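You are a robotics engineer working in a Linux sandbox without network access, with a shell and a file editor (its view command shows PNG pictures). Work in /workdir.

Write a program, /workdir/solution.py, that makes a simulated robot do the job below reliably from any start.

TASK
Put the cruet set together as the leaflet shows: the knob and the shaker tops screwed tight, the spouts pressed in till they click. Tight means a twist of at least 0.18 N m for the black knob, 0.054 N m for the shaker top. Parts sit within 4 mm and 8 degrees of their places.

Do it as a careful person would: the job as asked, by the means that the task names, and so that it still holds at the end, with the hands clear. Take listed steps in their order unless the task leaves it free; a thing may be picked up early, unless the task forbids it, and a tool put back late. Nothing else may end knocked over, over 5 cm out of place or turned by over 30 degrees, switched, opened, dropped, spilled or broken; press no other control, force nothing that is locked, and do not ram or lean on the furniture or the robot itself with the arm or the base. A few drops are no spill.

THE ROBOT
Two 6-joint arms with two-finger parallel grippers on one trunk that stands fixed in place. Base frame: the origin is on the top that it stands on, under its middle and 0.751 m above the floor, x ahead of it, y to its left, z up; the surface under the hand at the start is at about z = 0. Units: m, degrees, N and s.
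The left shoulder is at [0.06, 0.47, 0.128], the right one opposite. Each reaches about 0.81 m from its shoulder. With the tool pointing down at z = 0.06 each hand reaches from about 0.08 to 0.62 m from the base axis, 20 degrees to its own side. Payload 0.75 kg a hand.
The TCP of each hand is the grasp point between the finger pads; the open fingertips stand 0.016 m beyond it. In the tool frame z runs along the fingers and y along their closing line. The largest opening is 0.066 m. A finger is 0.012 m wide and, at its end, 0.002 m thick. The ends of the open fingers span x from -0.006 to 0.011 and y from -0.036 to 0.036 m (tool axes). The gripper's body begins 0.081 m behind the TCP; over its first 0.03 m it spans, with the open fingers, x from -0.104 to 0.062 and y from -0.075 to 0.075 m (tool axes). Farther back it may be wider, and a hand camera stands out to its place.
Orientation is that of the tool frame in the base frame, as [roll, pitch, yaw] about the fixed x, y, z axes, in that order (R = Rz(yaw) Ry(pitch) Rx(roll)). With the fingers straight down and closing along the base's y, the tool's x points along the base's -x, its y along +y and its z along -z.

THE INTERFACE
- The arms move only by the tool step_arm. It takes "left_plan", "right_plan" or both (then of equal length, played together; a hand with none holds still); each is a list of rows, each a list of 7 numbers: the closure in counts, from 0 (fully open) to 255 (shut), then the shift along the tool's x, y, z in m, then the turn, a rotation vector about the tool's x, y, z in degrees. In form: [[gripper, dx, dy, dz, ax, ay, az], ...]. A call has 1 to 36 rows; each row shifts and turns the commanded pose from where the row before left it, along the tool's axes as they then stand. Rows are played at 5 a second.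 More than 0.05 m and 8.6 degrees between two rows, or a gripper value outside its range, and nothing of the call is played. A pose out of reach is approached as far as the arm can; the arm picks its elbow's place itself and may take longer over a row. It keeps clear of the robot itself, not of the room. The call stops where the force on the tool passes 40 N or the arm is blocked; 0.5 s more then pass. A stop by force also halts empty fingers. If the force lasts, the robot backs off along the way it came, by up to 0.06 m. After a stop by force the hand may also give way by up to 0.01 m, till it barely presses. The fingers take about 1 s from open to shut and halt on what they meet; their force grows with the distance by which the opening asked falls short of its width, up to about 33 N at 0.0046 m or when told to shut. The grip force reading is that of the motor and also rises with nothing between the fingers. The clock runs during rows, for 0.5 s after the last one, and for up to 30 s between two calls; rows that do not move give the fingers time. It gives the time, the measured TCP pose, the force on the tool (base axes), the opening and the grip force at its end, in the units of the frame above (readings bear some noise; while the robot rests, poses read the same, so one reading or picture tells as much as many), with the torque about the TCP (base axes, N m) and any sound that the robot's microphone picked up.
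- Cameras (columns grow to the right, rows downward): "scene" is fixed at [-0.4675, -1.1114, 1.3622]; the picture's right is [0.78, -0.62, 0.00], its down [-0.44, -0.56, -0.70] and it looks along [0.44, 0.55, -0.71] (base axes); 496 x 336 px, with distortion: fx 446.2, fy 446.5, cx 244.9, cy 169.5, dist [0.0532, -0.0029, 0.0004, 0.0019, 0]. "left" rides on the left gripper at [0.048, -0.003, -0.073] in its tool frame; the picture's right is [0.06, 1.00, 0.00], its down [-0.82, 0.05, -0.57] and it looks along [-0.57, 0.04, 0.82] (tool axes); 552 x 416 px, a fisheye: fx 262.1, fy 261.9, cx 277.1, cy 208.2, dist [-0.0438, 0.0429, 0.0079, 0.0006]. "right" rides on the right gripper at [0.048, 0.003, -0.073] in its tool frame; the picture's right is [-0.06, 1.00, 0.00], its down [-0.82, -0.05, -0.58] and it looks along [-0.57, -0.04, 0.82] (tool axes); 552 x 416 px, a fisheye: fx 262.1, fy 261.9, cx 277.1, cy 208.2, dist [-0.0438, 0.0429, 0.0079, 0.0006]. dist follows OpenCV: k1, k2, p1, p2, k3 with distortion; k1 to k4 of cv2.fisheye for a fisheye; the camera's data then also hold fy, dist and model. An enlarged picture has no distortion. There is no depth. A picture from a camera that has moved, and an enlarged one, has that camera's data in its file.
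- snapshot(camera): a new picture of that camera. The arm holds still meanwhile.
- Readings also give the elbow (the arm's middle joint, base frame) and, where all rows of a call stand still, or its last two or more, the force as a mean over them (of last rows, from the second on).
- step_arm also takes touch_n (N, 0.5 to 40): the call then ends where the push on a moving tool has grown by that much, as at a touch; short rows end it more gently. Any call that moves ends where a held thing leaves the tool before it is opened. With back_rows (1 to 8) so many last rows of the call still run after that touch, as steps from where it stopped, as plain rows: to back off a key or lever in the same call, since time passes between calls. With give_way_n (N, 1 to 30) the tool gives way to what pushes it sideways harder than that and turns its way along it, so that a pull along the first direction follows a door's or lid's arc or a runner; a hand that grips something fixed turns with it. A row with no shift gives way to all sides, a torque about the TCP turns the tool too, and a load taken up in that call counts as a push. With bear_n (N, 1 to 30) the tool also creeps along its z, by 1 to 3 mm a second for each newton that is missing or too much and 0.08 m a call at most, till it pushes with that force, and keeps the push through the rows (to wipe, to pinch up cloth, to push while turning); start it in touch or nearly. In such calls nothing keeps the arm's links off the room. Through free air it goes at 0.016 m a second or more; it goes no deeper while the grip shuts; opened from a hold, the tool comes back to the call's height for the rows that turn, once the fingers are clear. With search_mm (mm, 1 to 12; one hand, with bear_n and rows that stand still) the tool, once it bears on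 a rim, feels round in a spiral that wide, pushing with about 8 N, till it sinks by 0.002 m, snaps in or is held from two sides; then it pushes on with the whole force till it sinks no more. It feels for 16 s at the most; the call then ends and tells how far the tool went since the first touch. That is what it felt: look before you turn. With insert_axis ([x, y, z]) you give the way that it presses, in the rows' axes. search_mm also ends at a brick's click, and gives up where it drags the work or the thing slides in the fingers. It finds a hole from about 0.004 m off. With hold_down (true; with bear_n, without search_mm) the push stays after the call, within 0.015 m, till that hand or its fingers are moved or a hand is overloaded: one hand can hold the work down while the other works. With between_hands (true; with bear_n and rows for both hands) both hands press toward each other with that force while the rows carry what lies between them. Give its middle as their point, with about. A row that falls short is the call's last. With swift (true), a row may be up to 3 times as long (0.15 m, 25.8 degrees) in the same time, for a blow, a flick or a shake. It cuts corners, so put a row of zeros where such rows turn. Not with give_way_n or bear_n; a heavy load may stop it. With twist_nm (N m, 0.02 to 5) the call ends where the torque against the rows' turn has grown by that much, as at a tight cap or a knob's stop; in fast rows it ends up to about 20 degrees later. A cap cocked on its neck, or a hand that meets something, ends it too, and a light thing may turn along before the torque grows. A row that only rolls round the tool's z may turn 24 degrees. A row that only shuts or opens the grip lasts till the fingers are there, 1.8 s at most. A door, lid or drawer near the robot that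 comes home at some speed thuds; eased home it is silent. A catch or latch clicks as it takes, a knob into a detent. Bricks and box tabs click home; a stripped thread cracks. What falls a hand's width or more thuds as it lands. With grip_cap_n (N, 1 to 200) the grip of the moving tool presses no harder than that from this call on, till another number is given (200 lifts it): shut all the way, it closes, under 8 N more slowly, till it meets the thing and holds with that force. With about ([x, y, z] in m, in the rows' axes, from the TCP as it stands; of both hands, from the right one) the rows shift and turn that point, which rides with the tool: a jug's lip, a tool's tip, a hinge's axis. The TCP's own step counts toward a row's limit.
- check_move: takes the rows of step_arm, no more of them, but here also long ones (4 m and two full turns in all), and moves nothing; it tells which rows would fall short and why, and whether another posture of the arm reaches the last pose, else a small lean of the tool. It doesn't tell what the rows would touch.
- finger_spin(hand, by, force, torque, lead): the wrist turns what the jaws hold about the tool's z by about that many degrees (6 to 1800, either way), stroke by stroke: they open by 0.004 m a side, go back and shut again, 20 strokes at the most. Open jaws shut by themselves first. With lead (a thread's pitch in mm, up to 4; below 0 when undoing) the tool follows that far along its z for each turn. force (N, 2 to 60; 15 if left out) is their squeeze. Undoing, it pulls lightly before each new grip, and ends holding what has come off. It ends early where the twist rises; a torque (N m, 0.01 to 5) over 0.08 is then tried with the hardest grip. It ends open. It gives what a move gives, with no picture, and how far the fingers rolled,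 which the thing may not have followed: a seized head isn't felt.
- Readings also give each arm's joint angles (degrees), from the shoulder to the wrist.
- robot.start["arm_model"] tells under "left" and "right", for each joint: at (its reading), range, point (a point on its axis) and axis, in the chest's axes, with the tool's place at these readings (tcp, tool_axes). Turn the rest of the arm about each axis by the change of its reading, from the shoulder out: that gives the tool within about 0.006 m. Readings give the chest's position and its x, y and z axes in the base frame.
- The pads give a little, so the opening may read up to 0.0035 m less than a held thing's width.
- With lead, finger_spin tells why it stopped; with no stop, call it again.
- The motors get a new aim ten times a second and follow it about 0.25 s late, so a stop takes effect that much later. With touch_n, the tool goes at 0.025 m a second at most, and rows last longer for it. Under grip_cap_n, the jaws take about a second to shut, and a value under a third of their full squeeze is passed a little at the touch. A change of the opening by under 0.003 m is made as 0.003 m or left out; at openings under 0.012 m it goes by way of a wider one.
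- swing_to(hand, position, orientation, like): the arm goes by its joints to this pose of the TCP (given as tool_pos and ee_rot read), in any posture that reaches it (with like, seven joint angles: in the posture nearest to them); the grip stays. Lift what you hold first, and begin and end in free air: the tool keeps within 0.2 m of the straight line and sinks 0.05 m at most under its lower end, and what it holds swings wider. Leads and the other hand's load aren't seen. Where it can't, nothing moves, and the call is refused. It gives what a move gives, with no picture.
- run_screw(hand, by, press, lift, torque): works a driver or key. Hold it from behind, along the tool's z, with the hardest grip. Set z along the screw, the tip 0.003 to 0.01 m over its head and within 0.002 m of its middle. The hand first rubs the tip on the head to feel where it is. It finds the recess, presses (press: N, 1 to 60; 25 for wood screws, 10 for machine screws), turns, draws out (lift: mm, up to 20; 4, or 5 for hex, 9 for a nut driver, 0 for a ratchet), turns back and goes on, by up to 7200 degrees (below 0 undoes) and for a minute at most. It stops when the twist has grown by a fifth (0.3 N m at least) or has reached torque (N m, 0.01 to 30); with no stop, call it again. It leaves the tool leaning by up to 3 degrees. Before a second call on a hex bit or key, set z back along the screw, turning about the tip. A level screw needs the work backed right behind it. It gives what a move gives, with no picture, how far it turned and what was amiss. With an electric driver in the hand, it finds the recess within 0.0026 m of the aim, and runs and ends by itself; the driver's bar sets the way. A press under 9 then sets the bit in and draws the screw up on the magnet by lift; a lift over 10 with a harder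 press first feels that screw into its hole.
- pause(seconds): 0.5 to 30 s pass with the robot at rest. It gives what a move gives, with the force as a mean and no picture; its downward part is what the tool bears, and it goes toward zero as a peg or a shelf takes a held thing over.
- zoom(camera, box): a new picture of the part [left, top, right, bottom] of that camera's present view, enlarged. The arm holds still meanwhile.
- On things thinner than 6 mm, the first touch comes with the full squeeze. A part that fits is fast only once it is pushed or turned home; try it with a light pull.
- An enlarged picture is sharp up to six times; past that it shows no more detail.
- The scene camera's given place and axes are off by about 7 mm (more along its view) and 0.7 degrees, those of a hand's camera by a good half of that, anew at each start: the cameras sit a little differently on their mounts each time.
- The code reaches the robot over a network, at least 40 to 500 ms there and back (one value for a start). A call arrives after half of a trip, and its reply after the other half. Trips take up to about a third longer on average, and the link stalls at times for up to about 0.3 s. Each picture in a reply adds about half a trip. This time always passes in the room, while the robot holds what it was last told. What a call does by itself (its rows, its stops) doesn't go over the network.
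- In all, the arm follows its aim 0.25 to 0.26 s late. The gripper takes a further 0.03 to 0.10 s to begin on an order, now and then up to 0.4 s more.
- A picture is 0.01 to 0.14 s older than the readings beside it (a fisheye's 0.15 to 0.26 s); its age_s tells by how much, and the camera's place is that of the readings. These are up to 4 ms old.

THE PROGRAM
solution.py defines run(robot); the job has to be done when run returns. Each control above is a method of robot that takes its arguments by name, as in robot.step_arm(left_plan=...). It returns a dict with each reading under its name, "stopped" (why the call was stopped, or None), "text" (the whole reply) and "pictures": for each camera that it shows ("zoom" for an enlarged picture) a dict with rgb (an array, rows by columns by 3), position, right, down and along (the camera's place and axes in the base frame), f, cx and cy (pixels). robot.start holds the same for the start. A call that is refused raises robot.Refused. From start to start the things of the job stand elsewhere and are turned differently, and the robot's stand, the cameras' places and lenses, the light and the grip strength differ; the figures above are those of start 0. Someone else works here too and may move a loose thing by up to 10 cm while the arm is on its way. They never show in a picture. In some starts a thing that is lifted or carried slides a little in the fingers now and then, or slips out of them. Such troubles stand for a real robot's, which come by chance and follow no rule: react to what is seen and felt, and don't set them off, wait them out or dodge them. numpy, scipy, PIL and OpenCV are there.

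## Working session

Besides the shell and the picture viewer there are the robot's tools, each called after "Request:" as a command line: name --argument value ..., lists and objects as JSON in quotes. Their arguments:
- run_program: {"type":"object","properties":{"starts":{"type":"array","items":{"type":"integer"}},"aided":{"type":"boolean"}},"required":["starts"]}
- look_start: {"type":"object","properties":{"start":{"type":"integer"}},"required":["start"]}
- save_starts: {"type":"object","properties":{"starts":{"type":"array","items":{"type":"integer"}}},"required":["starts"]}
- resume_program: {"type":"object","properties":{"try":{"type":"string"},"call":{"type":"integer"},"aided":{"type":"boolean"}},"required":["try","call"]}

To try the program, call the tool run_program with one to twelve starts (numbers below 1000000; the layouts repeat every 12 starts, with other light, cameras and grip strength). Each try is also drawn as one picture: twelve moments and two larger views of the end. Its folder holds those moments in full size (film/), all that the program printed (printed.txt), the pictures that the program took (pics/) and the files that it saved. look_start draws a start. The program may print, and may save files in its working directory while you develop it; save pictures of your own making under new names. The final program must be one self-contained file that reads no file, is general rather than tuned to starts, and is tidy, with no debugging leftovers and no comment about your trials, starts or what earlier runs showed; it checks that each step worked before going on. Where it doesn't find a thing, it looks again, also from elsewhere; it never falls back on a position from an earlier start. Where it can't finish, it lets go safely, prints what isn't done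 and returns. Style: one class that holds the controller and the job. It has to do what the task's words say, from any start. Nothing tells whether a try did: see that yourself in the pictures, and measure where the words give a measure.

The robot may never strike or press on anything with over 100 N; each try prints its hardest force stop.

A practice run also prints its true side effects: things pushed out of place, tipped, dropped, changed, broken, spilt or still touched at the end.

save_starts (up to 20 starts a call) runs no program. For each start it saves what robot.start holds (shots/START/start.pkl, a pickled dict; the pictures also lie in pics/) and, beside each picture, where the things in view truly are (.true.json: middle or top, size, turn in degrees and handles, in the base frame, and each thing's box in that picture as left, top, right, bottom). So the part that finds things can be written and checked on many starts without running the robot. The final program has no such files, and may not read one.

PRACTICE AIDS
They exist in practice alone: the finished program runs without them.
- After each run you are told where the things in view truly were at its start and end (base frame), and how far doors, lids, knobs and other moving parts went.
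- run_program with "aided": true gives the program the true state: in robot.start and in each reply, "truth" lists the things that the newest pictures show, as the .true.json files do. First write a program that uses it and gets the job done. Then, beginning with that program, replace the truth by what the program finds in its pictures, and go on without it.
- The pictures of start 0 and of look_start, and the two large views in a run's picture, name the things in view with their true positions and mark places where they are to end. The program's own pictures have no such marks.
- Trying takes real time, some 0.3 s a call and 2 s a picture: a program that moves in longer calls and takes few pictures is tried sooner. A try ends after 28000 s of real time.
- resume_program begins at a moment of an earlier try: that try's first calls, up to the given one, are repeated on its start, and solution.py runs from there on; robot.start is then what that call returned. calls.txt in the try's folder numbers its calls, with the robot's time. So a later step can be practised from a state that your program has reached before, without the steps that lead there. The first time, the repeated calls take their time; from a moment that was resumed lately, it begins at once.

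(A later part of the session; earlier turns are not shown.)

```bash
cd /workdir && ls && wc -l src/*.py && cat xf.py && cat mk.sh && cat sm.sh
```

```text
__pycache__
cal1.py
cam.py
conv.py
dev.py
dev2.py
devlib.py
dumplog.py
e1.py
e2.py
e3.py
e4.py
e5.py
e6.py
e7.py
ed.py
f.sh
fitq.py
kin.py
lagfit.py
lib.py
lo.sh
mk.sh
mkres.py
mksv.py
mont.py
mt.py
pics
rect.py
runs
sfm.py
shots
sm.sh
solution.py
src
src_bak1
src_bak2
src_bak3
src_bak4
src_bak5
src_bak6
src_old
st_insp.py
start0
sv
t1.py
t_a.py
t_att.py
t_b.py
t_balls.py
t_c.py
t_cal.py
t_cal2.py
t_cal3.py
t_cal4.py
t_cg.py
t_cg2.py
t_col.py
t_dim.py
t_dip.py
t_dry.py
t_fit.py
t_fit2.py
t_flip.py
t_g.py
t_inv.py
t_inv0.py
t_k.py
t_knob.py
t_l.py
t_lin.py
t_m.py
t_map.py
t_map2.py
t_map3.py
t_o2.py
t_opt.py
t_opt2.py
t_ortho.py
t_plan.py
t_prof.py
t_r.py
t_s2.py
t_self.py
t_shots.py
t_sp.py
t_stat.py
t_stat2.py
t_survey.py
t_tight.py
t_top.py
t_tr.py
t_v.py
t_votes.py
t_x.py
tr.py
v
x1.py
x2.py
x3.py
x4.py
x5.py
xf.py
xl.py
xp.py
xr.py
   197 src/a_head.py
   120 src/a_world.py
   342 src/a_x_shapes.py
   434 src/b_motion.py
   144 src/c_calib.py
   247 src/c_vision.py
   236 src/c_where.py
    74 src/d_survey.py
   106 src/e_grasp.py
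   454 src/f_handle.py
   100 src/g_screw.py
   203 src/h_job.py
     4 src/z_run.py
  2661 total
def body(self):
    self.persist(self.survey)
    try:
        s = self.fixtures[-1]; F = s[3:12].reshape(3, 3); c = s[:3] - F[:, 0] * s[12]
        for arm in self.arms:
            if self.go_and_see(arm, c - F[:, 0] * .01 + np.array([[0, 0, 0], [0, .01, 0]]), lambda sights: -8 * sights @ F[:, 0], self.scenery(), 0.3):
                self.film(arm, c + F[:, 1] * .1, .14, 'leaf'); self.film(arm, c - F[:, 1] * .1, .14, 'leaf'); self.rest(arm); break
    except Exception: self.say('CRASH', traceback.format_exc()[-700:])
    self.survey = lambda: None
    self.assemble()
_ck = Dev.checkpoint
def ck(self, tag):
    s = self.__dict__.pop('survey', None); _ck(self, tag)
Dev.checkpoint = ck
run = harness(body)
#!/bin/bash
# mk.sh [experiment.py] [checkpoint]
cd /workdir; cat src/[a-y]*.py dev.py $1 > solution.py
if [ -n "$2" ]; then realpath $2 > resume.txt; else rm -f resume.txt; fi
python3 -m py_compile solution.py
#!/bin/bash
# sm.sh RUN : the notable lines of all starts of a run
for r in $(ls -d runs/$1_* | sort -V); do echo "## $r"; grep -hE "${2:-SETBACK|STOP|SEARCH|WRONG|PARK|CRASH|Error|END|TIME CAP|SOUND.*(thud|crack)}" $r/out.txt | sed "s/\(right\|left\) joints allow a turn about the tool's z of: \[[^]]*\]//g" | cut -c1-${3:-170} | head -${4:-14}; done
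```

```bash
cd /workdir && cat src/h_job.py src/z_run.py
```

```text
    # ------------------------------------------------------------------ the job

    def work_place(self, stand):
        """The roomiest pose near the work place for the stand, and the loose things that are in the way there."""
        poses = [Record(shape=stand.shape, position=WORK_PLACE + np.array([x, y, 0]) * MM, frame=np.eye(3))
                 for x, y in itertools.product(range(-10, 11, 5), range(-30, 31, 6))]
        around = self.scenery(["stand"])[1:]
        best = min(poses, key=lambda pose: max(self.overlap(pose, around), -0.012) + 0.1 * norm(pose.position - WORK_PLACE))
        solids = placed_solids(stand.shape.solids, best.position, best.frame)
        return best, [thing for thing in self.loose_things(stand) if self.overlap(thing, solids) > -0.006]

    def empty_hands(self, apart_from=None):
        for arm in self.arms:
            if arm.held and arm.held.thing is not apart_from:
                self.park(arm)
                self.withdraw(arm)

    def place_stand(self):
        """Bring the stand to the work place, with its front toward the robot."""
        stand = self.things.get("stand")
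        self.empty_hands(stand)
        if not self.holder_of(stand):
            stand = self.locate("stand")
            if self.at_work_place(stand):
                return
        goal, in_the_way = self.work_place(stand)
        if not self.holder_of(stand):
            self.set_aside(in_the_way)
            self.set_aside(self.in_the_way(stand))
        arm = self.fetch(stand, goal, 0.02)
        self.set_down(arm, goal.position, goal.frame)
        if not self.at_work_place(self.locate("stand"), 1.5):
            raise Setback("the stand is not at the work place")

    @staticmethod
    def at_work_place(stand, slack=1):
        return np.all(abs(stand.position - WORK_PLACE) < slack * np.array([0.017, 0.035, 0.01])) and stand.frame[0, 0] > np.cos(slack * 8 * DEG)

    def misfit(self, name, pose, slack=1):
        """How high a part stands over its seat, or infinity if it is not upright in it, within so many times the tolerance."""
        seat = self.seat_of(name)
        offset = (pose.position - seat.position) @ seat.frame
        upright = angle_between(pose.frame[:, 2], seat.frame[:, 2]) < slack * 8 * DEG and norm(offset[:2]) < slack * 0.004
        return offset[2] if upright else np.inf

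    def is_started(self, part):
        """Whether a part is so far in its seat that it would take its carrier along if it were lifted."""
        return part.shape.name in STARTED and STEPS[part.name].carrier in ("stand", *self.fitted) \
            and self.misfit(part.name, part, 2.5) < STARTED[part.shape.name]

    def fit_in_seat(self, part, seat, views):
        """The best fit of a part that stands in its seat at any height."""
        solids, heights = self.scenery([part.name]), np.arange(0, STARTED.get(part.shape.name, 0) + 0.008, 0.006)
        fits = [self.refine(Record(shape=part.shape, position=seat.position + height * UP, frame=seat.frame),
                            views, solids, 1.2 * MM, belief((1, 1, 4), 2), 0.004) for height in heights]
        return max(fits, key=lambda fit: fit.tally.sum(0) @ [1, -0.55, 0])

    def see_in_seat(self, part):
        """Measure from the side how high a part stands over its seat; infinity if it is not seen upright in it."""
        name, seat, views = part.name, self.seat_of(part.name), []
        camera = max(self.arms, key=lambda arm: norm(self.pose(arm)[0] - seat.position))
        top = seat.position + (part.shape.height + np.clip(part.position[2] - seat.position[2], 0, seat.depth)) * UP
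        mouth = seat.position + min(seat.depth, part.shape.height) * UP
        points, solids = np.linspace(mouth + 0.002 * UP, top + 0.002 * UP, 6), self.scenery([name, seat.carrier.name, "stand"])
        marks = [seat.carrier] * (name != "knob") + [self.things[other] for other in self.fitted[::-1]]
        for look in range(3):
            if look and not self.go_and_see(camera, points, self.from_a_new_side(views, top, 0.3), solids, 0.2):
                camera = camera.other
            elif self.unblocked(self.preview(camera, self.joints(camera)), points, solids).mean() > 0.8:
                pictures = [self.zoom(camera, (mouth + top) / 2, max(norm(top - mouth) / 2 + 0.015, part.shape.reach, 0.036))]
                views += next(filter(None, (self.register(pictures, mark) for mark in marks)), [])
            if views:
                fit = self.fit_in_seat(part, seat, views)
                height = self.misfit(name, fit)
                if fit.support > 0.52 and height > -0.005 and (height < SEATED or len(views) > 1):
                    if height < np.inf:
                        part.position, part.frame = seat.position + height * seat.frame[:, 2], seat.frame
                    return height
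        return np.inf

    def find_part(self, name):
        """A part that is not yet fitted, and how high it stands over its seat if it has been put in already."""
        part = self.things.get(name)
        if self.holder_of(part):
            return part, np.inf
        if part and (self.misfit(name, part, 2.5) < 0.012 or self.is_started(part)) and (height := self.see_in_seat(part)) < np.inf:
            return part, height
        part = self.locate(name)
        height = self.misfit(name, part, 2.5 if self.is_started(part) else 1)
        if height == np.inf and self.set_aside(self.in_the_way(part)):
            part = self.locate(name)
        return part, height

    def put_in(self, part):
        """Fetch a part and lower it into its seat as far as it goes without force; returns that seat and the height over it."""
        kind, seat = part.shape.name, self.seat_of(part.name)
        arm = self.fetch(part, seat, seat.depth + HOVER)
        seat = self.line_up(arm, part.name)
        if kind == "rack":
            self.feed(arm, seat, 2 * HOVER)
            self.square_up(arm, seat, 1.5 * HOVER)
        if kind in THREADS:
            self.feed(arm, seat, THREADS[kind].start)
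        elif kind == "spout":
            self.feed(arm, seat, STARTED[kind] - 2 * MM, seat.depth - 1.2 * MM)
        else:
            self.feed(arm, seat, 0, STARTED.get(kind, 0))
        return seat, self.height_over(arm, seat)

    def fit_part(self, name):
        """Put a part in its place, unless it is there already, make it fast and see that it sits there."""
        kind = shape_of(name).name
        home, thread = SNAPPED if kind == "spout" else SEATED, THREADS.get(kind)
        self.empty_hands(None if self.setbacks == 3 and shape_of(name).turned else self.things.get(name))
        self.locate_set()
        seat, (part, height) = self.seat_of(name), self.find_part(name)
        if height > STARTED.get(kind, SEATED):
            seat, height = self.put_in(part)
        if thread and (arm := self.holder_of(part)):
            self.screw_tight(part, thread.full_turn - self.start_thread(arm, seat), 0.0)
        elif thread:
            self.screw_tight(part, *np.array([max(height, 0), 2 * MM]) * thread.full_turn / thread.start)
        elif kind in STARTED and (height > home or kind == "spout") and self.press_in(part, seat):
            home = SEATED
        if arm := self.holder_of(part):
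            self.release(arm)
        if kind == "knob":
            self.locate_set()
        if self.see_in_seat(part) > home:
            raise Setback("the %s does not sit in its place" % name)
        seat = self.seat_of(name)
        part.position, part.frame = seat.position, seat.frame
        self.fitted.append(name)

    def back_off(self, arm):
        """Draw an empty hand back along its fingers, if that gains room."""
        position, frame = self.pose(arm)
        path = self.straight_path(arm, position - 0.05 * frame[:, 2], frame, 0.008)
        gaps = self.clearance(arm, np.vstack([self.joints(arm), path]), self.moving_balls(arm), self.obstacles(arm))
        if gaps[-1] > gaps[0] + MM and gaps.min() > min(gaps[0], 0) - 2 * MM:
            self.follow(arm, path, free=False)

    def recover(self):
        """After a setback: let go of what is not held well, and bring both hands up into free air."""
        self.call("pause", seconds=1)
        for arm in self.arms:
            if arm.closure == 255 and not self.has_load(arm):
                if arm.held:
                    arm.held.thing.position[2] = 0.01
                arm.held = None
                self.set_opening(arm, max(arm.opening + 2 * RELEASE_PLAY, arm.grasp.width))
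        if all(arm.held for arm in self.arms):
            self.release(self.arms[0], STANDOFF)
        for arm in sorted(self.arms, key=lambda arm: bool(arm.held)):
            try:
                if arm.held and (arm.held.engaged or self.is_started(arm.held.thing)):
                    self.release(arm)
                elif arm.held:
                    self.lift_out(arm, 0)
                else:
                    self.back_off(arm)
                self.withdraw(arm)
            except Setback:
                continue

    def persist(self, task, *arguments):
        """Do a step, and try again from what is seen then if it goes wrong."""
        for attempt in range(ATTEMPTS):
            self.setbacks = attempt
            try:
                if attempt:
                    self.recover()
                return task(*arguments)
            except Setback as setback:
                self.report(setback)
        raise Setback("too many setbacks")

    @staticmethod
    def report(setback):
        print("Setback:", setback)

    def clear_hands(self):
        self.recover()
        self.empty_hands()
        for arm in self.arms:
            self.rest(arm)

    def to_do(self):
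        return [name for name in STEPS if name not in self.fitted]

    def assemble(self):
        try:
            self.persist(self.survey)
            self.persist(self.place_stand)
            for name in self.to_do():
                self.persist(self.fit_part, name)
        except Setback as setback:
            print("Giving up (%s). Not in place: %s." % (setback, ", ".join(self.to_do())))
        try:
            self.persist(self.clear_hands)
        except Setback:
            print("The hands could not be brought clear.")


def run(robot):
    CruetAssembler(robot).assemble()
```

```bash
cd /workdir && cat src/c_where.py && cat t_a.py && cat ed.py
```

```text
    # ------------------------------------------------------------------ finding things

    def measure_light(self, views):
        for arm in self.arms:
            tones = np.vstack([self.tones(view.rgb[::4, ::4]).reshape(-1, 3) for view in views if view.arm is arm])
            arm.light = np.median(tones[tones[:, 0] > np.percentile(tones[:, 0], 80)], 0)

    def best_views(self, views, centre, solids, count, radius=0.015):
        """The nearest pictures that show a place, from different sides if possible."""
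        if not views:
            return []
        points = centre + radius * np.vstack([heading(np.arange(5) * 0.4 * np.pi), UP])
        worth = np.array([self.unblocked(view, points, solids).mean() ** 2 / norm(centre - view.centre) for view in views])
        sights, chosen = unit([view.centre - centre for view in views]), []
        while len(chosen) < count and worth.max() > 0.2:
            best = worth.argmax()
            chosen.append(views[best])
            worth *= 1 - 0.5 * np.exp(-(angle_between(sights, sights[best]) / (25 * DEG)) ** 2)
            worth[best] = 0
        return chosen

    def tint_share(self, thing, views, solids):
        """How well the pictures show a shape's colours on its surface, and other colours round it."""
        shape, sums = thing.shape, np.full((2, 2), [0.0, 1e-9])
        points, normals = thing.position + shape.skin[:, :3] @ thing.frame.T, shape.skin[:, 3:6] @ thing.frame.T
        for view in views:
            facing = dot(unit(view.centre - points), normals)
            shown = facing > 0.25
            shown[shown] = self.unblocked(view, points[shown], solids)
            if shown.any():
                around = heading(np.arange(12) * np.pi / 6) @ frame_along(middle_of(thing) - view.centre).T
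                girth = ((points - middle_of(thing)) @ around.T).max(0)[:, None] + 0.007
                both = np.vstack([points[shown], middle_of(thing) + around * girth])
                tones = self.tones(self.sample(view.rgb, project(view, both)[None])[0])
                match = np.array([self.tint_match(view, tones, tint) for tint in shape.tints])
                area = (facing * shape.skin[:, 6])[shown]
                sums[0] += np.choose(shape.skin[shown, 7].astype(int), match[:, :-12]) @ area, area.sum()
                sums[1] += match[-1, -12:].mean(), 1
        inside, outside = sums[:, 0] / sums[:, 1]
        return max(inside - 0.6 * outside * (shape.turned and shape.tints[-1] != "metal"), 0)

    @staticmethod
    def silhouette(view, solids):
        """A mask of the pixels that small solids cover."""
        mask = np.zeros(view.rgb.shape[:2], np.uint8)
        for solid in solids:
            rim = heading(np.arange(16) * np.pi / 8)
            points = np.vstack([np.sign(rim) * solid[12:15] + rim * radius + end * solid[14] * UP
                                for end, radius in zip((-1, 1), solid[15:])]) @ solid[3:12].reshape(3, 3).T + solid[:3]
            if (unit(points - view.centre) @ view.frame[:, 2] > 0.2).all():
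                cv2.fillConvexPoly(mask, cv2.convexHull(np.int32(project(view, points))), 1)
        return cv2.dilate(mask, np.ones((5, 5), np.uint8))

    def table_grid(self, views, area=WORK_AREA, known=()):
        """A grid over the table, with the colour that each picture shows at each point unless a known thing explains it."""
        points = np.stack(np.meshgrid(np.arange(*area[:2], GRID_STEP), np.arange(*area[2:], GRID_STEP),
                                      GRID_LEVELS, indexing="ij"), -1)
        known, seen = np.vstack([ROBOT_SOLIDS[3:]] + [self.solids_of(self.things[name]) for name in known]), []
        for view in views:
            coarse = points[1::3, 1::3, 1:2]
            clear = self.unblocked(view, coarse.reshape(-1, 3), ROBOT_SOLIDS[1:]).reshape(coarse.shape[:3])
            clear = np.pad(np.kron(clear, np.ones((3, 3, 1), np.float32)), ((0, 2), (0, 2), (0, 0)))
            weight = ndimage.minimum_filter(clear, (3, 3, 1))[:len(points), :points.shape[1]]
            weight = np.float32(weight / norm(points - view.centre) ** 2 * (norm(points - view.centre) < 0.6))
            pixels = project(view, points).reshape(len(points), -1, 2)
            weight *= self.sample(self.silhouette(view, known), pixels).reshape(weight.shape) == 0
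            seen.append((view, weight, self.sample(view.rgb, pixels).reshape(points.shape)[weight > 0]))
        return Record(points=points, seen=seen, votes={})

    def tint_votes(self, grid, tint):
        """For each grid point, how much the pictures agree that it has a colour."""
        if tint not in grid.votes:
            total, weights = np.zeros((2,) + grid.points.shape[:3], np.float32)
            for view, weight, colours in grid.seen:
                total[weight > 0] += weight[weight > 0] * self.tint_match(view, self.tones(colours), tint)
                weights += weight
            grid.votes[tint] = total / (weights + 12)
        return grid.votes[tint]

    def find_boards(self, grid):
        """The two boards show as light rectangles on the dark table; their outlines tell which is which."""
        light = np.minimum(self.tint_votes(grid, "board")[..., 0], 0.5) - 0.3
        marks = np.arange(-40, 41) * GRID_STEP
        cells = np.stack(np.meshgrid(marks, marks, [0.005], indexing="ij"), -1)[:, :, 0]
        frames, fits = turn_about(2, np.arange(0, 180, 1.5) * DEG), {}
        for name in BOARDS:
            shape, fits[name] = SHAPES[name], []
            masks = [np.clip(0.5 - solid_distance(shape.solids[0], cells @ frame) / GRID_STEP, 0, 1) for frame in frames]
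            scores = np.array([cv2.filter2D(light, -1, mask, borderType=cv2.BORDER_CONSTANT) for mask in masks])
            for _ in BOARDS:
                k, *cell = np.unravel_index(scores.argmax(), scores.shape)
                centre = grid.points[tuple(cell)][0] * [1, 1, 0]
                views = self.best_views([entry[0] for entry in grid.seen], centre + 0.01 * UP, ROBOT_SOLIDS, 7, 0.1)
                guesses = [Record(shape=shape, position=centre, frame=frame) for frame in frames[k] @ turn_about(2, np.arange(4) * np.pi / 2)]
                fits[name].append(max((self.refine(guess, views, ROBOT_SOLIDS, 0.004, LEVEL, 0.025) for guess in guesses),
                                      key=lambda fit: fit.support))
                scores[:, norm(grid.points[:, :, 0] - centre) < 0.25] = -np.inf
        pairs = [pair for pair in itertools.product(*fits.values()) if norm(pair[0].position - pair[1].position) > 0.15]
        for name, fit in zip(BOARDS, max(pairs, key=lambda pair: pair[0].support + pair[1].support)):
            fit.name, self.things[name] = name, fit

    def standing_out(self, grid, tint, height, inside, gap):
        """For each grid point, how much more of a tint a footprint shows than the band round it, on any side."""
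        votes = self.tint_votes(grid, tint)[..., abs(GRID_LEVELS - 0.005 - height).argmin()]
        band = abs(gap - 0.012) < 0.006
        sides = [band & (FOOTPRINT @ way > 0.7 * norm(FOOTPRINT)) for way in heading(np.arange(6) * np.pi / 3)]
        own, *around = (cv2.filter2D(votes, -1, np.float32(mask / mask.sum()), borderType=cv2.BORDER_REPLICATE)
                        for mask in [inside] + sides)
        return own - 0.35 * np.mean(around, 0) - 0.45 * np.max(around, 0)

    def footprint_scores(self, shape, grid):
        """For each way in which a shape may rest, a score for each grid point and the height of the shape's middle."""
        if not shape.turned:
            votes = self.tint_votes(grid, shape.tints[0])[..., abs(GRID_LEVELS - 0.005 - shape.skin[0, 2]).argmin()]
            votes = votes * (distance_to(self.fixtures, grid.points[:, :, 0], 0.02) > 0.015)
            return [ndimage.gaussian_filter(votes, 0.3 * shape.reach / GRID_STEP)], [shape.middle[2]]
        size, lying = shape.solids[:, 15:].max(), []
        floors, gap = np.array([0, SOCKET_FLOOR - 0.005][:1 + (shape.name == "dipper")]), norm(FOOTPRINT) - size
        scores = [self.standing_out(grid, shape.tints[-1], floor + shape.skin[:, 2].mean(), gap < 0, gap) for floor in floors]
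        for frame in attitudes([90], 15):
            local = FOOTPRINT @ frame + shape.middle
            gap = distance_to(shape.solids, local, 0.03)
            masks = [(gap < MM) & (abs(local[..., 2:] - shape.skin[shape.skin[:, 7] == k, 2]).min(-1) < GRID_STEP)
                     for k in range(len(shape.tints))]
            lying.append(sum(self.standing_out(grid, tint, size, mask, gap) * mask.sum()
                             for tint, mask in zip(shape.tints, masks)) / np.sum(masks))
        return scores + [np.max(lying, 0)], np.r_[floors + shape.middle[2], size]

    def proposals(self, shape, grid):
        """Likely places of a shape's middle, the best first."""
        scores, middles = self.footprint_scores(shape, grid)
        points = grid.points[None, :, :, 0] * [1, 1, 0] + np.multiply.outer(middles, UP)[:, None, None] + 0.005 * UP
        scores = np.array(scores) * (distance_to(np.vstack([ROBOT_SOLIDS[1:], self.fixtures]), points * [1, 1, 0.5], 0.02) > 0.015)
        if shape.turned:
            scores *= distance_to(self.scenery(BOARDS), points, 0.004) > 0.002
        while scores.max() > 0.03:
            best = np.unravel_index(scores.argmax(), scores.shape)
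            yield points[best]
            near = norm(points - points[best]) < max(0.6 * shape.reach, 0.02)
            scores[near] *= 0.75
            scores[best[0], near[best[0]]] = 0

    def fit_near(self, shape, centre, views, solids, frames, span):
        """The best fit of a shape that rests near a point; its merit tells how sure the pictures make it."""
        views = self.best_views(views, centre, solids, 5 if shape.turned else 7, 0.5 * shape.reach)
        if not views:
            return None
        levels = np.arange(-0.001, max(centre[2] * shape.turned, 0.025), 0.002)
        columns = centre * [1, 1, 0] + np.multiply.outer((0.3, 1), shape.reach * heading(np.arange(8) * np.pi / 4)).reshape(-1, 1, 3)
        ground = ((distance_to(solids, columns + levels[:, None] * UP, 0.001) < 0) * (levels + 0.001)).max(1)
        fits = [self.refine(guess, views, solids, 1.1 * shape.spacing, LOOSE if shape.turned else LEVEL)
                for guess in self.search(shape, centre, views, frames, span, solids, (ground.min(), ground.max()))]
        best = max(fits, key=lambda fit: self.judge(fit, views, solids))
        if shape.turned:
            other = Record(shape=shape, position=best.position, frame=best.frame)
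            self.turn_over(other)
            other = self.refine(other, views, solids, 1.1 * shape.spacing)
            self.judge(other, views, solids)
            best, other = sorted((best, other), key=lambda fit: -self.evidence(fit))
            best.lead = self.evidence(best) - self.evidence(other)
        return best

    @staticmethod
    def evidence(fit):
        """What speaks for a fit against its reverse: each edge found counts for it, each edge missed counts against it."""
        found, expected, _ = fit.tally.sum(0)
        return 60 * fit.merit + found - 0.66 * expected

    def judge(self, fit, views, solids):
        """Give a fit its merit, by outline, colour and contact with the ground."""
        shape = fit.shape
        gap = distance_to(solids, fit.position + shape.edges[:, :3] @ fit.frame.T, 0.02).min()
        gap = max(abs(gap), self.overlap(fit, solids)) * shape.turned
        coverage = min(1.0, fit.sightings / min(2.5, 0.7 * len(views)))
        fit.merit = fit.support * np.sqrt(self.tint_share(fit, views, solids) * coverage) / (1 + (gap / 0.007) ** 2)
        return fit.merit

    @staticmethod
    def convinces(fit):
        """Whether a fit to close pictures surely shows its thing; a clear outline makes up for a dull colour."""
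        return fit.merit > (0.27 if fit.support > 0.6 else 0.35) or fit.support > TOLD_BY_OUTLINE.get(fit.shape.name, 1)

    @staticmethod
    def overlap(thing, solids):
        """How deep a thing reaches into solids."""
        balls = thing.shape.balls
        return (balls[:, 3] - distance_to(solids, thing.position + balls[:, :3] @ thing.frame.T, 0.02)).max()

    def candidates(self, shape, wanted, grid, sure):
        """Fits of a shape at the likeliest places, until enough of them are sure."""
        views, solids, found = [entry[0] for entry in grid.seen], self.scenery(), []
        frames = LOOSE_ATTITUDES if shape.turned else turn_about(2, np.arange(0, 360, 4) * DEG)
        for place in itertools.islice(self.proposals(shape, grid), 6 + 3 * wanted if shape.turned else 4):
            if any(fit.merit > SURE and norm(middle_of(fit) - place) < shape.reach for fit in found):
                continue
            fit = self.fit_near(shape, place, views, solids, frames, max(0.011, 0.4 * shape.reach))
            found += [fit] if fit else []
            if sum(fit.merit > sure for fit in found) >= wanted + (shape.name in ("spout", "top")):
                break
        return found

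    def find_things(self, names, grid, sure, refuted):
        """Look for things anywhere in a grid's pictures; the best fits take their places first, unsure ones after a close look."""
        shapes = [shape_of(name).name for name in names]
        fits = [fit for kind in dict.fromkeys(shapes) for fit in self.candidates(SHAPES[kind], shapes.count(kind), grid, sure)]
        for fit in sorted(fits, key=lambda fit: -fit.merit):
            fit.name = next((name for name in names if shape_of(name) is fit.shape and name not in self.things), None)
            tried = [norm(middle_of(fit) - place) for shape, place in refuted if shape is fit.shape]
            if fit.name and fit.merit > DOUBTFUL and len(tried) < 4 and min(tried, default=1) > 0.008 \
                    and self.overlap(fit, self.scenery()) < 0.007:
                self.things[fit.name] = fit
                if fit.merit < sure and not self.inspect(fit):
                    refuted.append((fit.shape, middle_of(self.things.pop(fit.name))))

    def find_leaflet(self, marks, views):
        """A solid for the leaning leaflet and the room behind it, from the landmarks on its face and its bright paper."""
        marks = marks[(marks[:, 2] > 0.02) & (marks[:, 0] > 0.42) & (norm(marks[:, :2]) < 0.9)]
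        frames = turn_about(2, np.arange(-45, 46) * DEG) @ turn_about(1, LEAFLET_LEAN)
        depths = marks @ frames[:, :, 0].T
        level = abs(depths[:, None] - depths) < 0.003
        if len(marks) == 0 or level.sum(1).max() < 8:
            return UNSEEN[2:]
        mark, k = np.unravel_index(level.sum(1).argmax(), depths.shape)
        face = marks[level[mark, :, k]] @ frames[k] / MM
        depth, across = np.median(face[:, 0]), np.median(face[:, 1]) + np.arange(-450, 451, 5)
        foot = depth * np.tan(LEAFLET_LEAN)
        strip = np.array(list(itertools.product([depth], across, foot + np.arange(15, 120, 15)))) * MM @ frames[k].T
        paper = np.zeros(len(strip))
        for view in views:
            bright = self.tones(self.sample(view.rgb, project(view, strip)[None])[0])[:, 0] - view.arm.light[0] > -0.6
            paper += (bright - 0.6) * self.unblocked(view, strip, ROBOT_SOLIDS)
        fill = np.convolve(np.sign(paper).reshape(len(across), -1).sum(1), np.ones(LEAFLET_WIDTH // 5), "same")
        middles = across[fill > fill.max() - 10]
        solid = box((depth - 2, middles.min() - LEAFLET_WIDTH / 2 - 5, foot), (depth + 200, middles.max() + LEAFLET_WIDTH / 2 + 5, foot + 315))
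        return placed_solids([solid], np.zeros(3), frames[k])
from lib import *
import re,collections
res=collections.defaultdict(list)
for r in sys.argv[1:]:
    d='runs/'+r; cks=sorted(glob.glob(d+'/ck_*')); name=None; seen=set()
    for l in open(d+'/out.txt'):
        m=re.search(r'===== (.*) \d$',l)
        if m: name=m[1]
        m=re.match(r'\[(\d+) .*see_in_seat (\w+) sup (\S+) n \d+ d \[(.*?)\]',l)
        if not m or m[1] in seen: continue
        seen.add(m[1]); call=int(m[1]); j=ck([k for k in cks if int(k.split('ck_')[1][:4])>=call][0]); 
        if name in j.fitted: j.fitted.remove(name)
        v=load_views(j,d,call,call); seat=j.seat_of(name); part=Record(name=name,shape=shape_of(name))
        marks=[seat.carrier]*(name!='knob')+[j.things[o] for o in j.fitted[::-1]]
        t=time.time(); v=next(filter(None,(j.register(v,k) for k in marks)),[])
        if not v: res[m[2]].append('none'); continue
        f=j.fit_in_seat(part,seat,v); res[m[2]].append('%.1f/%.2f(%s)'%((f.position-seat.position)[2]/MM,f.support,m[4].split()[-1]))
for k,v in res.items(): print(k,*v)
for g in grasp_options(SHAPES['top']):
    if abs(g.lean) in(15,30) and .0075<g.touch<.0095: print(g.lean,g.height,g.touch)
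for g in grasp_options(SHAPES['knob']):
    if abs(g.lean) in(0,15,30) and .0085<g.touch: print(g.lean,g.height,g.touch,end=';')
def sub(f, a, b, n=1):
    f = f if '.' in f else __import__('glob').glob('/workdir/src/'+f+'*.py')[0]
    s=open(f).read(); assert s.count(a)>=1, (f,a); open(f,'w').write(s.replace(a,b) if n==0 else s.replace(a,b,n))
def between(f, a, b, new):
    f = f if '.' in f else __import__('glob').glob('/workdir/src/'+f+'*.py')[0]
    s=open(f).read(); i=s.index(a); j=s.index(b,i+1) if b else len(s); open(f,'w').write(s[:i]+new+s[j:])
```

```bash
cd /workdir && cat src/g_screw.py && cat dev.py
```

```text
    # ------------------------------------------------------------------ screwing

    def stroke_room(self, part, grasp):
        """For a grasp turned clockwise in steps of 5 degrees: how far it can go on turning the part from there."""
        close = Record(**{**vars(grasp), "retreat": 0.002})
        ease, positions, frames = (row[0] for row in self.ease_at(grasp.arm, part, part, 0, [close], CLOCKWISE, RELEASE_PLAY))
        q = inverse(grasp.arm, positions, frames)[0]
        good = (np.minimum(ease, np.roll(ease, -1)) > 0.3) & (abs(np.roll(q, -1, 0) - q).max(1) < 25 * DEG)
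        return np.array([np.argmin(np.r_[np.roll(good, -k), False]) for k in range(len(good))]) * 5 * DEG

    def plan_strokes(self, part):
        """The grasp, at the start of its stroke, that turns a part farthest."""
        plans, thread = [], THREADS[part.shape.name]
        for arm, grasp in itertools.product(self.arms, grasp_options(part.shape)):
            if grasp.lean in thread.leans and thread.touch[0] < grasp.touch < thread.touch[1] and grasp.height > 0.006:
                grasp.arm = arm
                entry = self.ease_at(arm, part, part, 0, [grasp], CLOCKWISE, PICK_PLAY)[0][0]
                room = self.stroke_room(part, grasp) * np.isfinite(entry)
                grasp.stroke = room.max()
                grasp.merit = min(grasp.stroke, 300 * DEG) + 40 * min(grasp.touch, 0.012) + (grasp.lean == 0) + self.whim()
                plans += [spun(grasp, CLOCKWISE[room.argmax()])] * bool(grasp.stroke > 40 * DEG)
        if not plans:
            raise Setback("there is no room to turn the %s" % part.name)
        return max(plans, key=lambda grasp: grasp.merit)

    def begin_stroke(self, arm):
        position, frame = self.pose(arm)
        arm.held.engaged = True
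        return Record(arm=arm, axis=arm.held.thing.position, position=position, frame=frame, angle=0.0)

    def end_stroke(self, stroke):
        """Let go of a turned part; the hand turns back first if it cannot leave from where it is."""
        try:
            self.release(stroke.arm)
        except Setback:
            self.swing(stroke, 0.0)
            self.release(stroke.arm)

    def swing(self, stroke, angle, push=0.0):
        """Take the hand round the stroke's upright axis to a clockwise angle; returns the twist that the wrist then exerts."""
        arm = stroke.arm
        spins = turn_about(2, -np.linspace(stroke.angle, angle, int(abs(angle - stroke.angle) / (8 * DEG)) + 2)[1:])
        path = inverse(arm, stroke.axis + spins @ (stroke.position - stroke.axis), spins @ stroke.frame)[0]
        self.follow(arm, path, free=not arm.held, push=push)
        stroke.angle = angle
        return -np.dot(self.reply[arm.name + "_ft_torque"], self.pose(arm)[1][:, 2])

    def tighten(self, stroke, due, limit, thread, idle):
        """Turn in short steps while pressing down, so that what is below resists; tells whether the twist is reached when due."""
        twists, step = [0.0] * thread.readings, thread.step / 2
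        self.swing(stroke, stroke.angle, thread.push)
        while stroke.angle < limit - 4 * DEG:
            twists = twists[1:] + [self.swing(stroke, min(stroke.angle + step, limit), thread.push) - idle]
            step = thread.step / (2 if twists[-1] > 0.08 and stroke.angle >= due else 1)
            if np.mean(twists) >= thread.twist and stroke.angle >= due:
                return True
        return False

    def start_thread(self, arm, seat):
        """Settle the held part on its thread and give it a first turn; returns the angle."""
        part = arm.held.thing
        self.circle(arm, seat, THREADS[part.shape.name].start - 2.5 * MM, MM)
        self.rest(arm.other)
        upright = Record(name=part.name, shape=part.shape, position=part.position, frame=seat.frame)
        stroke, angle = self.begin_stroke(arm), self.stroke_room(upright, self.present_grasp(arm))[0] - 5 * DEG
        if angle > 10 * DEG:
            self.swing(stroke, angle, LIGHT_PUSH)
            self.swing(stroke, angle)
        turned = stroke.angle
        self.end_stroke(stroke)
        return turned

    def screw_tight(self, part, to_go, doubt):
        """Turn a part on its thread stroke by stroke until it is tight; the angle to its seat is known within the doubt."""
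        thread, turned, idle = THREADS[part.shape.name], 0.0, [0.0]
        part.frame = np.eye(3)
        grasp = self.plan_strokes(part)
        arm = grasp.arm
        self.rest(arm.other)
        self.reach_for(part, grasp, grasp.retreat, belief(2, 0.2))
        while True:
            self.grip(part, grasp, HARD_GRIP)
            stroke, free = self.begin_stroke(arm), np.clip(to_go - doubt - 60 * DEG - turned, 0, grasp.stroke)
            for angle in np.linspace(0, free, int(np.ceil(free / (90 * DEG))) + 1)[1:]:
                idle.append(self.swing(stroke, angle, 0.4 * thread.push))
            due = to_go + doubt + thread.extra_turn - turned
            tight = free < grasp.stroke - 25 * DEG and self.tighten(stroke, due, grasp.stroke, thread, np.median(idle))
            turned += stroke.angle
            self.swing(stroke, stroke.angle)
            if tight or turned > to_go + doubt + 900 * DEG:
                break
            arm.held, part.position, part.frame = None, np.r_[stroke.axis[:2], part.position[2]], np.eye(3)
            self.set_opening(arm, grasp.width + 2 * RELEASE_PLAY)
            self.swing(stroke, 0.0)
            self.look_again(arm, part, belief(1.5, 0.1), 0.004)
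            self.steer(arm, *self.grasp_pose(part, grasp), 1.5 * MM)
        self.end_stroke(stroke)
        if not tight:
            raise Setback("the %s does not get tight" % part.name)


# ---- development harness (not part of the final program)
import re, os, sys, pickle, json, time, traceback, copy
np.set_printoptions(precision=1, suppress=True, linewidth=190)
cv2.setNumThreads(1)
NAMES={'cruet stand':'stand','holed rack':'rack','wooden stem':'stem','white collar':'collar','oil bottle':'oil','vinegar bottle':'vinegar','salt caster':'salt','pepper caster':'pepper','sugar caster':'sugar','mustard pot':'pot','blue liner':'liner','mustard lid':'lid','mustard dipper':'dipper','black knob':'knob','pouring spout':'spout','shaker top':'top'}
def short_text(r): return ' '.join(l for l in r['text'].split('\n') if not re.match(r'(left|right)_|time_s|chest|truth', l))[:300]
class Dev(CruetAssembler):
    def __init__(self, robot):
        self.ncall = 0; self.truth = {}; self.trace = []; self.page = 0; self.out = open('out.txt', 'w'); self.events = []; self.t0 = robot.start['time_s']
        self.note_truth(robot.start); self.resumed = os.path.exists('/workdir/resume.txt') and robot.start['time_s'] > 1
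        if self.resumed:
            self.__dict__.update(pickle.load(open(open('/workdir/resume.txt').read().strip(), 'rb'))); self.robot = robot; self.page = 0
            self.__dict__.pop('views', None); self.__dict__.setdefault('setbacks', 0); self.__dict__.setdefault('unseen', UNSEEN[:0])
            if isinstance(self.fixtures, list): self.fixtures = np.vstack(self.fixtures + [SURROUNDS])
            self.fitted = [n for n in self.fitted if n != 'stand']
            for t in self.things.values(): t.shape = SHAPES[t.shape.name]
            for a in self.arms:
                if a.held: a.held.__dict__.setdefault('engaged', False)
        else:
            super().__init__(robot)
    def note_truth(self, reply):
        seen = {}
        for t in reply.get('truth') or []: seen.setdefault(NAMES.get(t['name'], t['name']), []).append(t)
        for n, L in seen.items():
            old = [u for u in self.truth.get(n, []) if n in ('top', 'spout') and all(norm(np.array(u['centre']) - t['centre']) > .02 for t in L)]
            self.truth[n] = (L + old)[:{'top': 3, 'spout': 2}.get(n, 1) + 2 * (n in ('top', 'spout'))]
    def true_off(self, thing):
        L = self.truth.get(thing.shape.name)
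        if not L: return ''
        t = min(L, key=lambda t: norm(middle_of(thing) - t['centre'])); return 'TRUE %s tilt %s' % ((t['centre'] - middle_of(thing)) / MM, t.get('tilt'))
    def true_seat(self, name):
        if 'stand' not in self.truth or shape_of(name).name not in self.truth: return ''
        s = self.truth['stand'][0]; F = turn_about(2, (s['yaw'] + 90) * DEG); p = np.array(s['centre']) - F @ SHAPES['stand'].middle; n = name
        while n != 'stand': p = p + F @ STEPS[n].place; n = STEPS[n].carrier
        p = p + F @ shape_of(name).middle; t = min(self.truth[shape_of(name).name], key=lambda t: norm(p - t['centre']))
        return '%s %s t%s' % (name, np.round((t['centre'] - p) / MM).astype(int).tolist(), t.get('tilt'))
    def say(self, *a):
        print('[%d %.0fs c%.0f]' % (self.ncall, self.reply['time_s'], time.process_time()), *a, file=self.out, flush=True)
    def call(self, name, **k):
        self.ncall += 1
        if self.reply['time_s'] - self.t0 > globals().get('CAP', 4500): self.say('TIME CAP'); raise KeyboardInterrupt
        r = super().call(name, **k); self.note_truth(r)
        if r.get('heard'): self.say('SOUND', r['heard'])
        if r.get('stopped') or 'out of reach' in r['text']:
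            self.say('STOP', name, sys._getframe(3).f_code.co_name, sys._getframe(4).f_code.co_name, r.get('stopped'), '|', short_text(r), *[self.pose(a)[0] / MM for a in self.arms])
        return r
    def make_view(self, arm, picture):
        v = super().make_view(arm, picture)
        rec = {**vars(v), 'rgb': None, 'arm': arm.name, 'postures': [(a.name, r, o) for a, r, o in v.postures], 'key': (tuple(np.round(picture['position'], 4)), round(picture['cx'], 1)), 'call': self.ncall, 'truth': copy.deepcopy(self.truth)}
        v.call = self.ncall; pickle.dump(rec, open('views.pkl', 'ab')); return v
    def checkpoint(self, tag):
        state = {k: v for k, v in self.__dict__.items() if k not in ('robot', 'out', 'resumed', 'trace', 'events', 't0')}
        state['reply'] = {k: v for k, v in self.reply.items() if k != 'pictures'}
        pickle.dump(state, open('ck_%04d_%s.pkl' % (self.ncall, tag.replace(' ', '')), 'wb')); self.flush_trace()
    def picture(self, view, fit, solids, shift=0, size=240):
        sh = fit.shape; c = middle_of(fit); rad = sh.reach * 1.3 + .008
        if view.dist is None:
            rays = bearings(view, np.array([[276., 276], [276, 0], [0, 276], [276, 552], [552, 276]])) @ view.frame.T; r2 = np.tan(angle_between(rays[1:], rays[0]).mean()) * norm(c - view.centre)
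            if r2 < rad: c = view.centre + rays[0] * norm(c - view.centre); rad = r2
        ax = frame_along(c - view.centre); m = np.linspace(-rad, rad, size); P = c - m[None, :, None] * ax[:, 0] - m[:, None, None] * ax[:, 1]
        im = (255 * (self.sample(view.rgb, project(view, P))[:, :, ::-1] / 255.) ** .7).astype(np.uint8).copy()
        p = self.seen_outline(fit, view, solids)[0] + shift
        l = (p - view.centre) @ ax; uv = -l[:, :2] / l[:, 2:] * norm(c - view.centre) / rad * (size - 1) / 2 + (size - 1) / 2
        for q in uv: cv2.circle(im, tuple(np.round(q * 16).astype(int).tolist()), 14, (255, 0, 255), -1, cv2.LINE_AA, 4)
        return im
    def show(self, fit, views, solids, tag, last=9):
        for v, (sft, _), t in list(zip(views, fit.shifts, fit.tally))[-last:]:
            im = self.picture(v, fit, solids, sft)
            cv2.putText(im, '%d %s %s %s %.2f' % (self.ncall, tag, fit.shape.name, v.arm.name[0], t[0] / (t[1] + 1e-9)), (2, 11), 0, .4, (0, 255, 255), 1)
            os.makedirs('tr', exist_ok=True); cv2.imwrite('tr/%04d_%04d_%s.jpg' % (self.ncall, self.page, tag), im, [1, 88]); self.page += 1
    def flush_trace(self): pass
    def refine(self, thing, views, solids, *a, **k):
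        fit = super().refine(thing, views, solids, *a, **k); who = sys._getframe(1).f_code.co_name
        if who == 'look_again': who = sys._getframe(2).f_code.co_name
        if who in ('fit_near', '<listcomp>'): self.last_fit = (views, solids)
        elif who in ('slid_fits', 'fit_in_seat'): pass
        elif who not in ('<genexpr>', 'find_boards', 'forget_moved'):
            self.show(fit, views, solids, who[:8], 2 if who == 'sight_in' else 9)
            self.say('  ', who, thing.shape.name, 'sup %.2f n %.0f' % (fit.support, fit.tally[:, 1].sum()), 'd', (middle_of(fit) - middle_of(thing)) / MM, 'rot', turn_vector(fit.frame @ thing.frame.T) / DEG, 'sh', norm(np.array([u[0] for u in fit.shifts])) / MM, 'sd', np.sqrt(np.diag(fit.spread))[:3] / MM)
        return fit
    def fit_in_seat(self, part, seat, views):
        fit = super().fit_in_seat(part, seat, views); self.__dict__.pop('last_fit', None); self.show(fit, views, self.scenery([part.name]), 'see_in')
        self.say('   see_in_seat', part.shape.name, 'sup %.2f n %.0f' % (fit.support, fit.tally[:, 1].sum()), 'd', (fit.position - seat.position) / MM); return fit
    def fit_near(self, shape, centre, *a, **k):
        fit = super().fit_near(shape, centre, *a, **k); who = sys._getframe(1).f_code.co_name
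        if fit is not None:
            views, solids = self.__dict__.pop('last_fit')
            if who != 'candidates':
                self.show(fit, views, solids, who[:8])
                self.say('  ', who, shape.name, 'merit %.2f lead %.2f sup %.2f' % (fit.merit, getattr(fit, 'lead', 0), fit.support), 'd', (middle_of(fit) - centre) / MM, 'tilt %.0f' % (angle_between(fit.frame[:, 2], UP) / DEG), self.true_off(fit))
        elif who != 'candidates': self.say('  ', who, shape.name, 'NO VIEWS')
        return fit
    def take_stock(self, names, *a):
        known = set(self.things); super().take_stock(names, *a)
        self.say('STOCK missing', self.missing(names), ', '.join('%s %.0f' % (n, 100 * t.merit) for n, t in self.things.items() if n not in known))
        for n, t in self.things.items():
            if n not in known and self.truth.get(t.shape.name) and min(norm(middle_of(t) - u['centre']) for u in self.truth[t.shape.name]) > .02 and t.shape.name != 'top': self.say('WRONG', n, middle_of(t) / MM, self.true_off(t))
    def calibrate(self, views):
        marks = super().calibrate(views); self.say('errors', *[a.errors[:6] / DEG for a in self.arms], len(marks))
        if os.path.exists('/workdir/keep_views'): pickle.dump({**{k: v for k, v in self.__dict__.items() if k not in ('robot', 'out', 'reply')}, 'views': views, 'marks': marks}, open('survey.pkl', 'wb'))
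        return marks
    def search_for(self, names, arms):
        if self.missing(names): self.say('SEARCH', names)
        super().search_for(names, arms)
    def survey(self):
        if not self.resumed: super().survey(); self.checkpoint('survey')
    def place_stand(self):
        if not self.fitted: self.say('===== stand'); super().place_stand(); self.checkpoint('stand')
    def fit_part(self, name):
        self.say('=====', name, self.setbacks); super().fit_part(name); self.say('DONE', name, self.true_seat(name)); self.checkpoint(name)
        if name == globals().get('LAST'): raise KeyboardInterrupt
    def persist(self, task, *a):
        def guarded(*a):
            try: return task(*a)
            except Setback: raise
            except Exception as e: self.say('CRASH', traceback.format_exc()[-700:]); raise Setback('crash') from None
        return super().persist(guarded, *a)
    def report(self, setback):
        self.say('SETBACK', setback, '@', '>'.join(f.name for f in traceback.extract_tb(setback.__traceback__)[3:])); self.checkpoint('setback'); super().report(setback)
    def pick(self, thing, g):
        self.say('pick', thing.name, g.arm.name, 'lean', g.lean, 'h %.0f touch %.0f merit %.2f' % (g.height / MM, g.touch / MM, g.merit), 'at', thing.position / MM, 'z', (thing.frame @ g.frame)[:, 2] * 10)
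        super().pick(thing, g); self.say('  width %.1f force %.1f' % (g.arm.opening / MM, self.reply[g.arm.name + '_finger_force']))
    def lower(self, arm, seat, height, step):
        r = super().lower(arm, seat, height, step); t = arm.held.thing
        self.say('  lower to %.1f short %.1f' % (height / MM, r / MM), 'off', (t.position - seat.position)[:2] / MM, 'F', self.reply[arm.name + '_ft_force']); return r
    def circle(self, arm, seat, height, radius):
        super().circle(arm, seat, height, radius); t = arm.held.thing; r = self.height_over(arm, seat) - height
        self.say('  circle %.1f at %.1f short %.1f' % (radius / MM, height / MM, r / MM), 'off', (t.position - seat.position)[:2] / MM, 'F', self.reply[arm.name + '_ft_force']); return r
    def steer(self, arm, position, frame, *a, **k):
        n = self.ncall; super().steer(arm, position, frame, *a, **k); self.say('  steer', self.ncall - n, (self.pose(arm)[0] - position) / MM)
    def swing(self, stroke, angle, push=0.0):
        r = super().swing(stroke, angle, push)
        if push: self.events.append(int(round(r * 100))); self.fz = self.reply[stroke.arm.name + '_ft_force'][2]
        elif stroke.arm.held: self.say('  stroke %.0f' % (angle / DEG), self.events, 'off', (stroke.arm.held.thing.position - stroke.axis) / MM, 'Fz', getattr(self, 'fz', 0)); self.events = []
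        return r
    def plan_strokes(self, part):
        g = super().plan_strokes(part); self.say('  strokes', g.arm.name, 'lean', g.lean, 'h %.0f touch %.0f stroke %.0f' % (g.height / MM, g.touch / MM, g.stroke / DEG)); return g
    def plan_handover(self, thing, first, seconds):
        p = super().plan_handover(thing, first, seconds)
        self.say('  handover', first.arm.name, first.lean, 'h %.0f' % (first.height / MM), '->', p and (p.grasp.lean, round(p.grasp.height / MM), forward(first.arm, p.posture)[0] / MM)); return p
    def see_in_seat(self, name):
        r = super().see_in_seat(name); self.say('  seen height %.1f' % (r / MM)); return r
    def press_in(self, part, seat):
        z = part.position[2]; n = self.ncall; r = super().press_in(part, seat); self.say('  pressed', r, 'sank %.1f' % ((z - part.position[2]) / MM), 'to %.1f' % ((part.position - seat.position)[2] / MM), self.ncall - n); return r
    def check_grip(self, arm):
        t = arm.held.thing; p, f = middle_of(t), t.frame; super().check_grip(arm)
        if norm(middle_of(t) - p) > .003 or norm(turn_vector(t.frame @ f.T)) > 3 * DEG: self.say('  SLID', t.name, (middle_of(t) - p) / MM, turn_vector(t.frame @ f.T) / DEG, self.true_off(t))
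    def park(self, arm):
        self.say('PARK', arm.held.thing.name); super().park(arm)
    def film(self, arm, centre, radius, tag=''):
        v = self.zoom(arm, centre, radius); cv2.imwrite('film_%04d_%s.jpg' % (self.ncall, tag), v.rgb[:, :, ::-1]); return v
def harness(body):
    def run(robot):
        d = Dev(robot)
        try: body(d)
        except KeyboardInterrupt: pass
        except Exception: d.say('CRASH', traceback.format_exc()[-900:])
        d.say('END fitted', len(d.fitted), '; '.join(s for s in map(d.true_seat, d.fitted) if re.search(r'[3-9]\d*[],]|\d\d|t[4-9]', s[s.find('['):]))); d.checkpoint('end')
    return run
```

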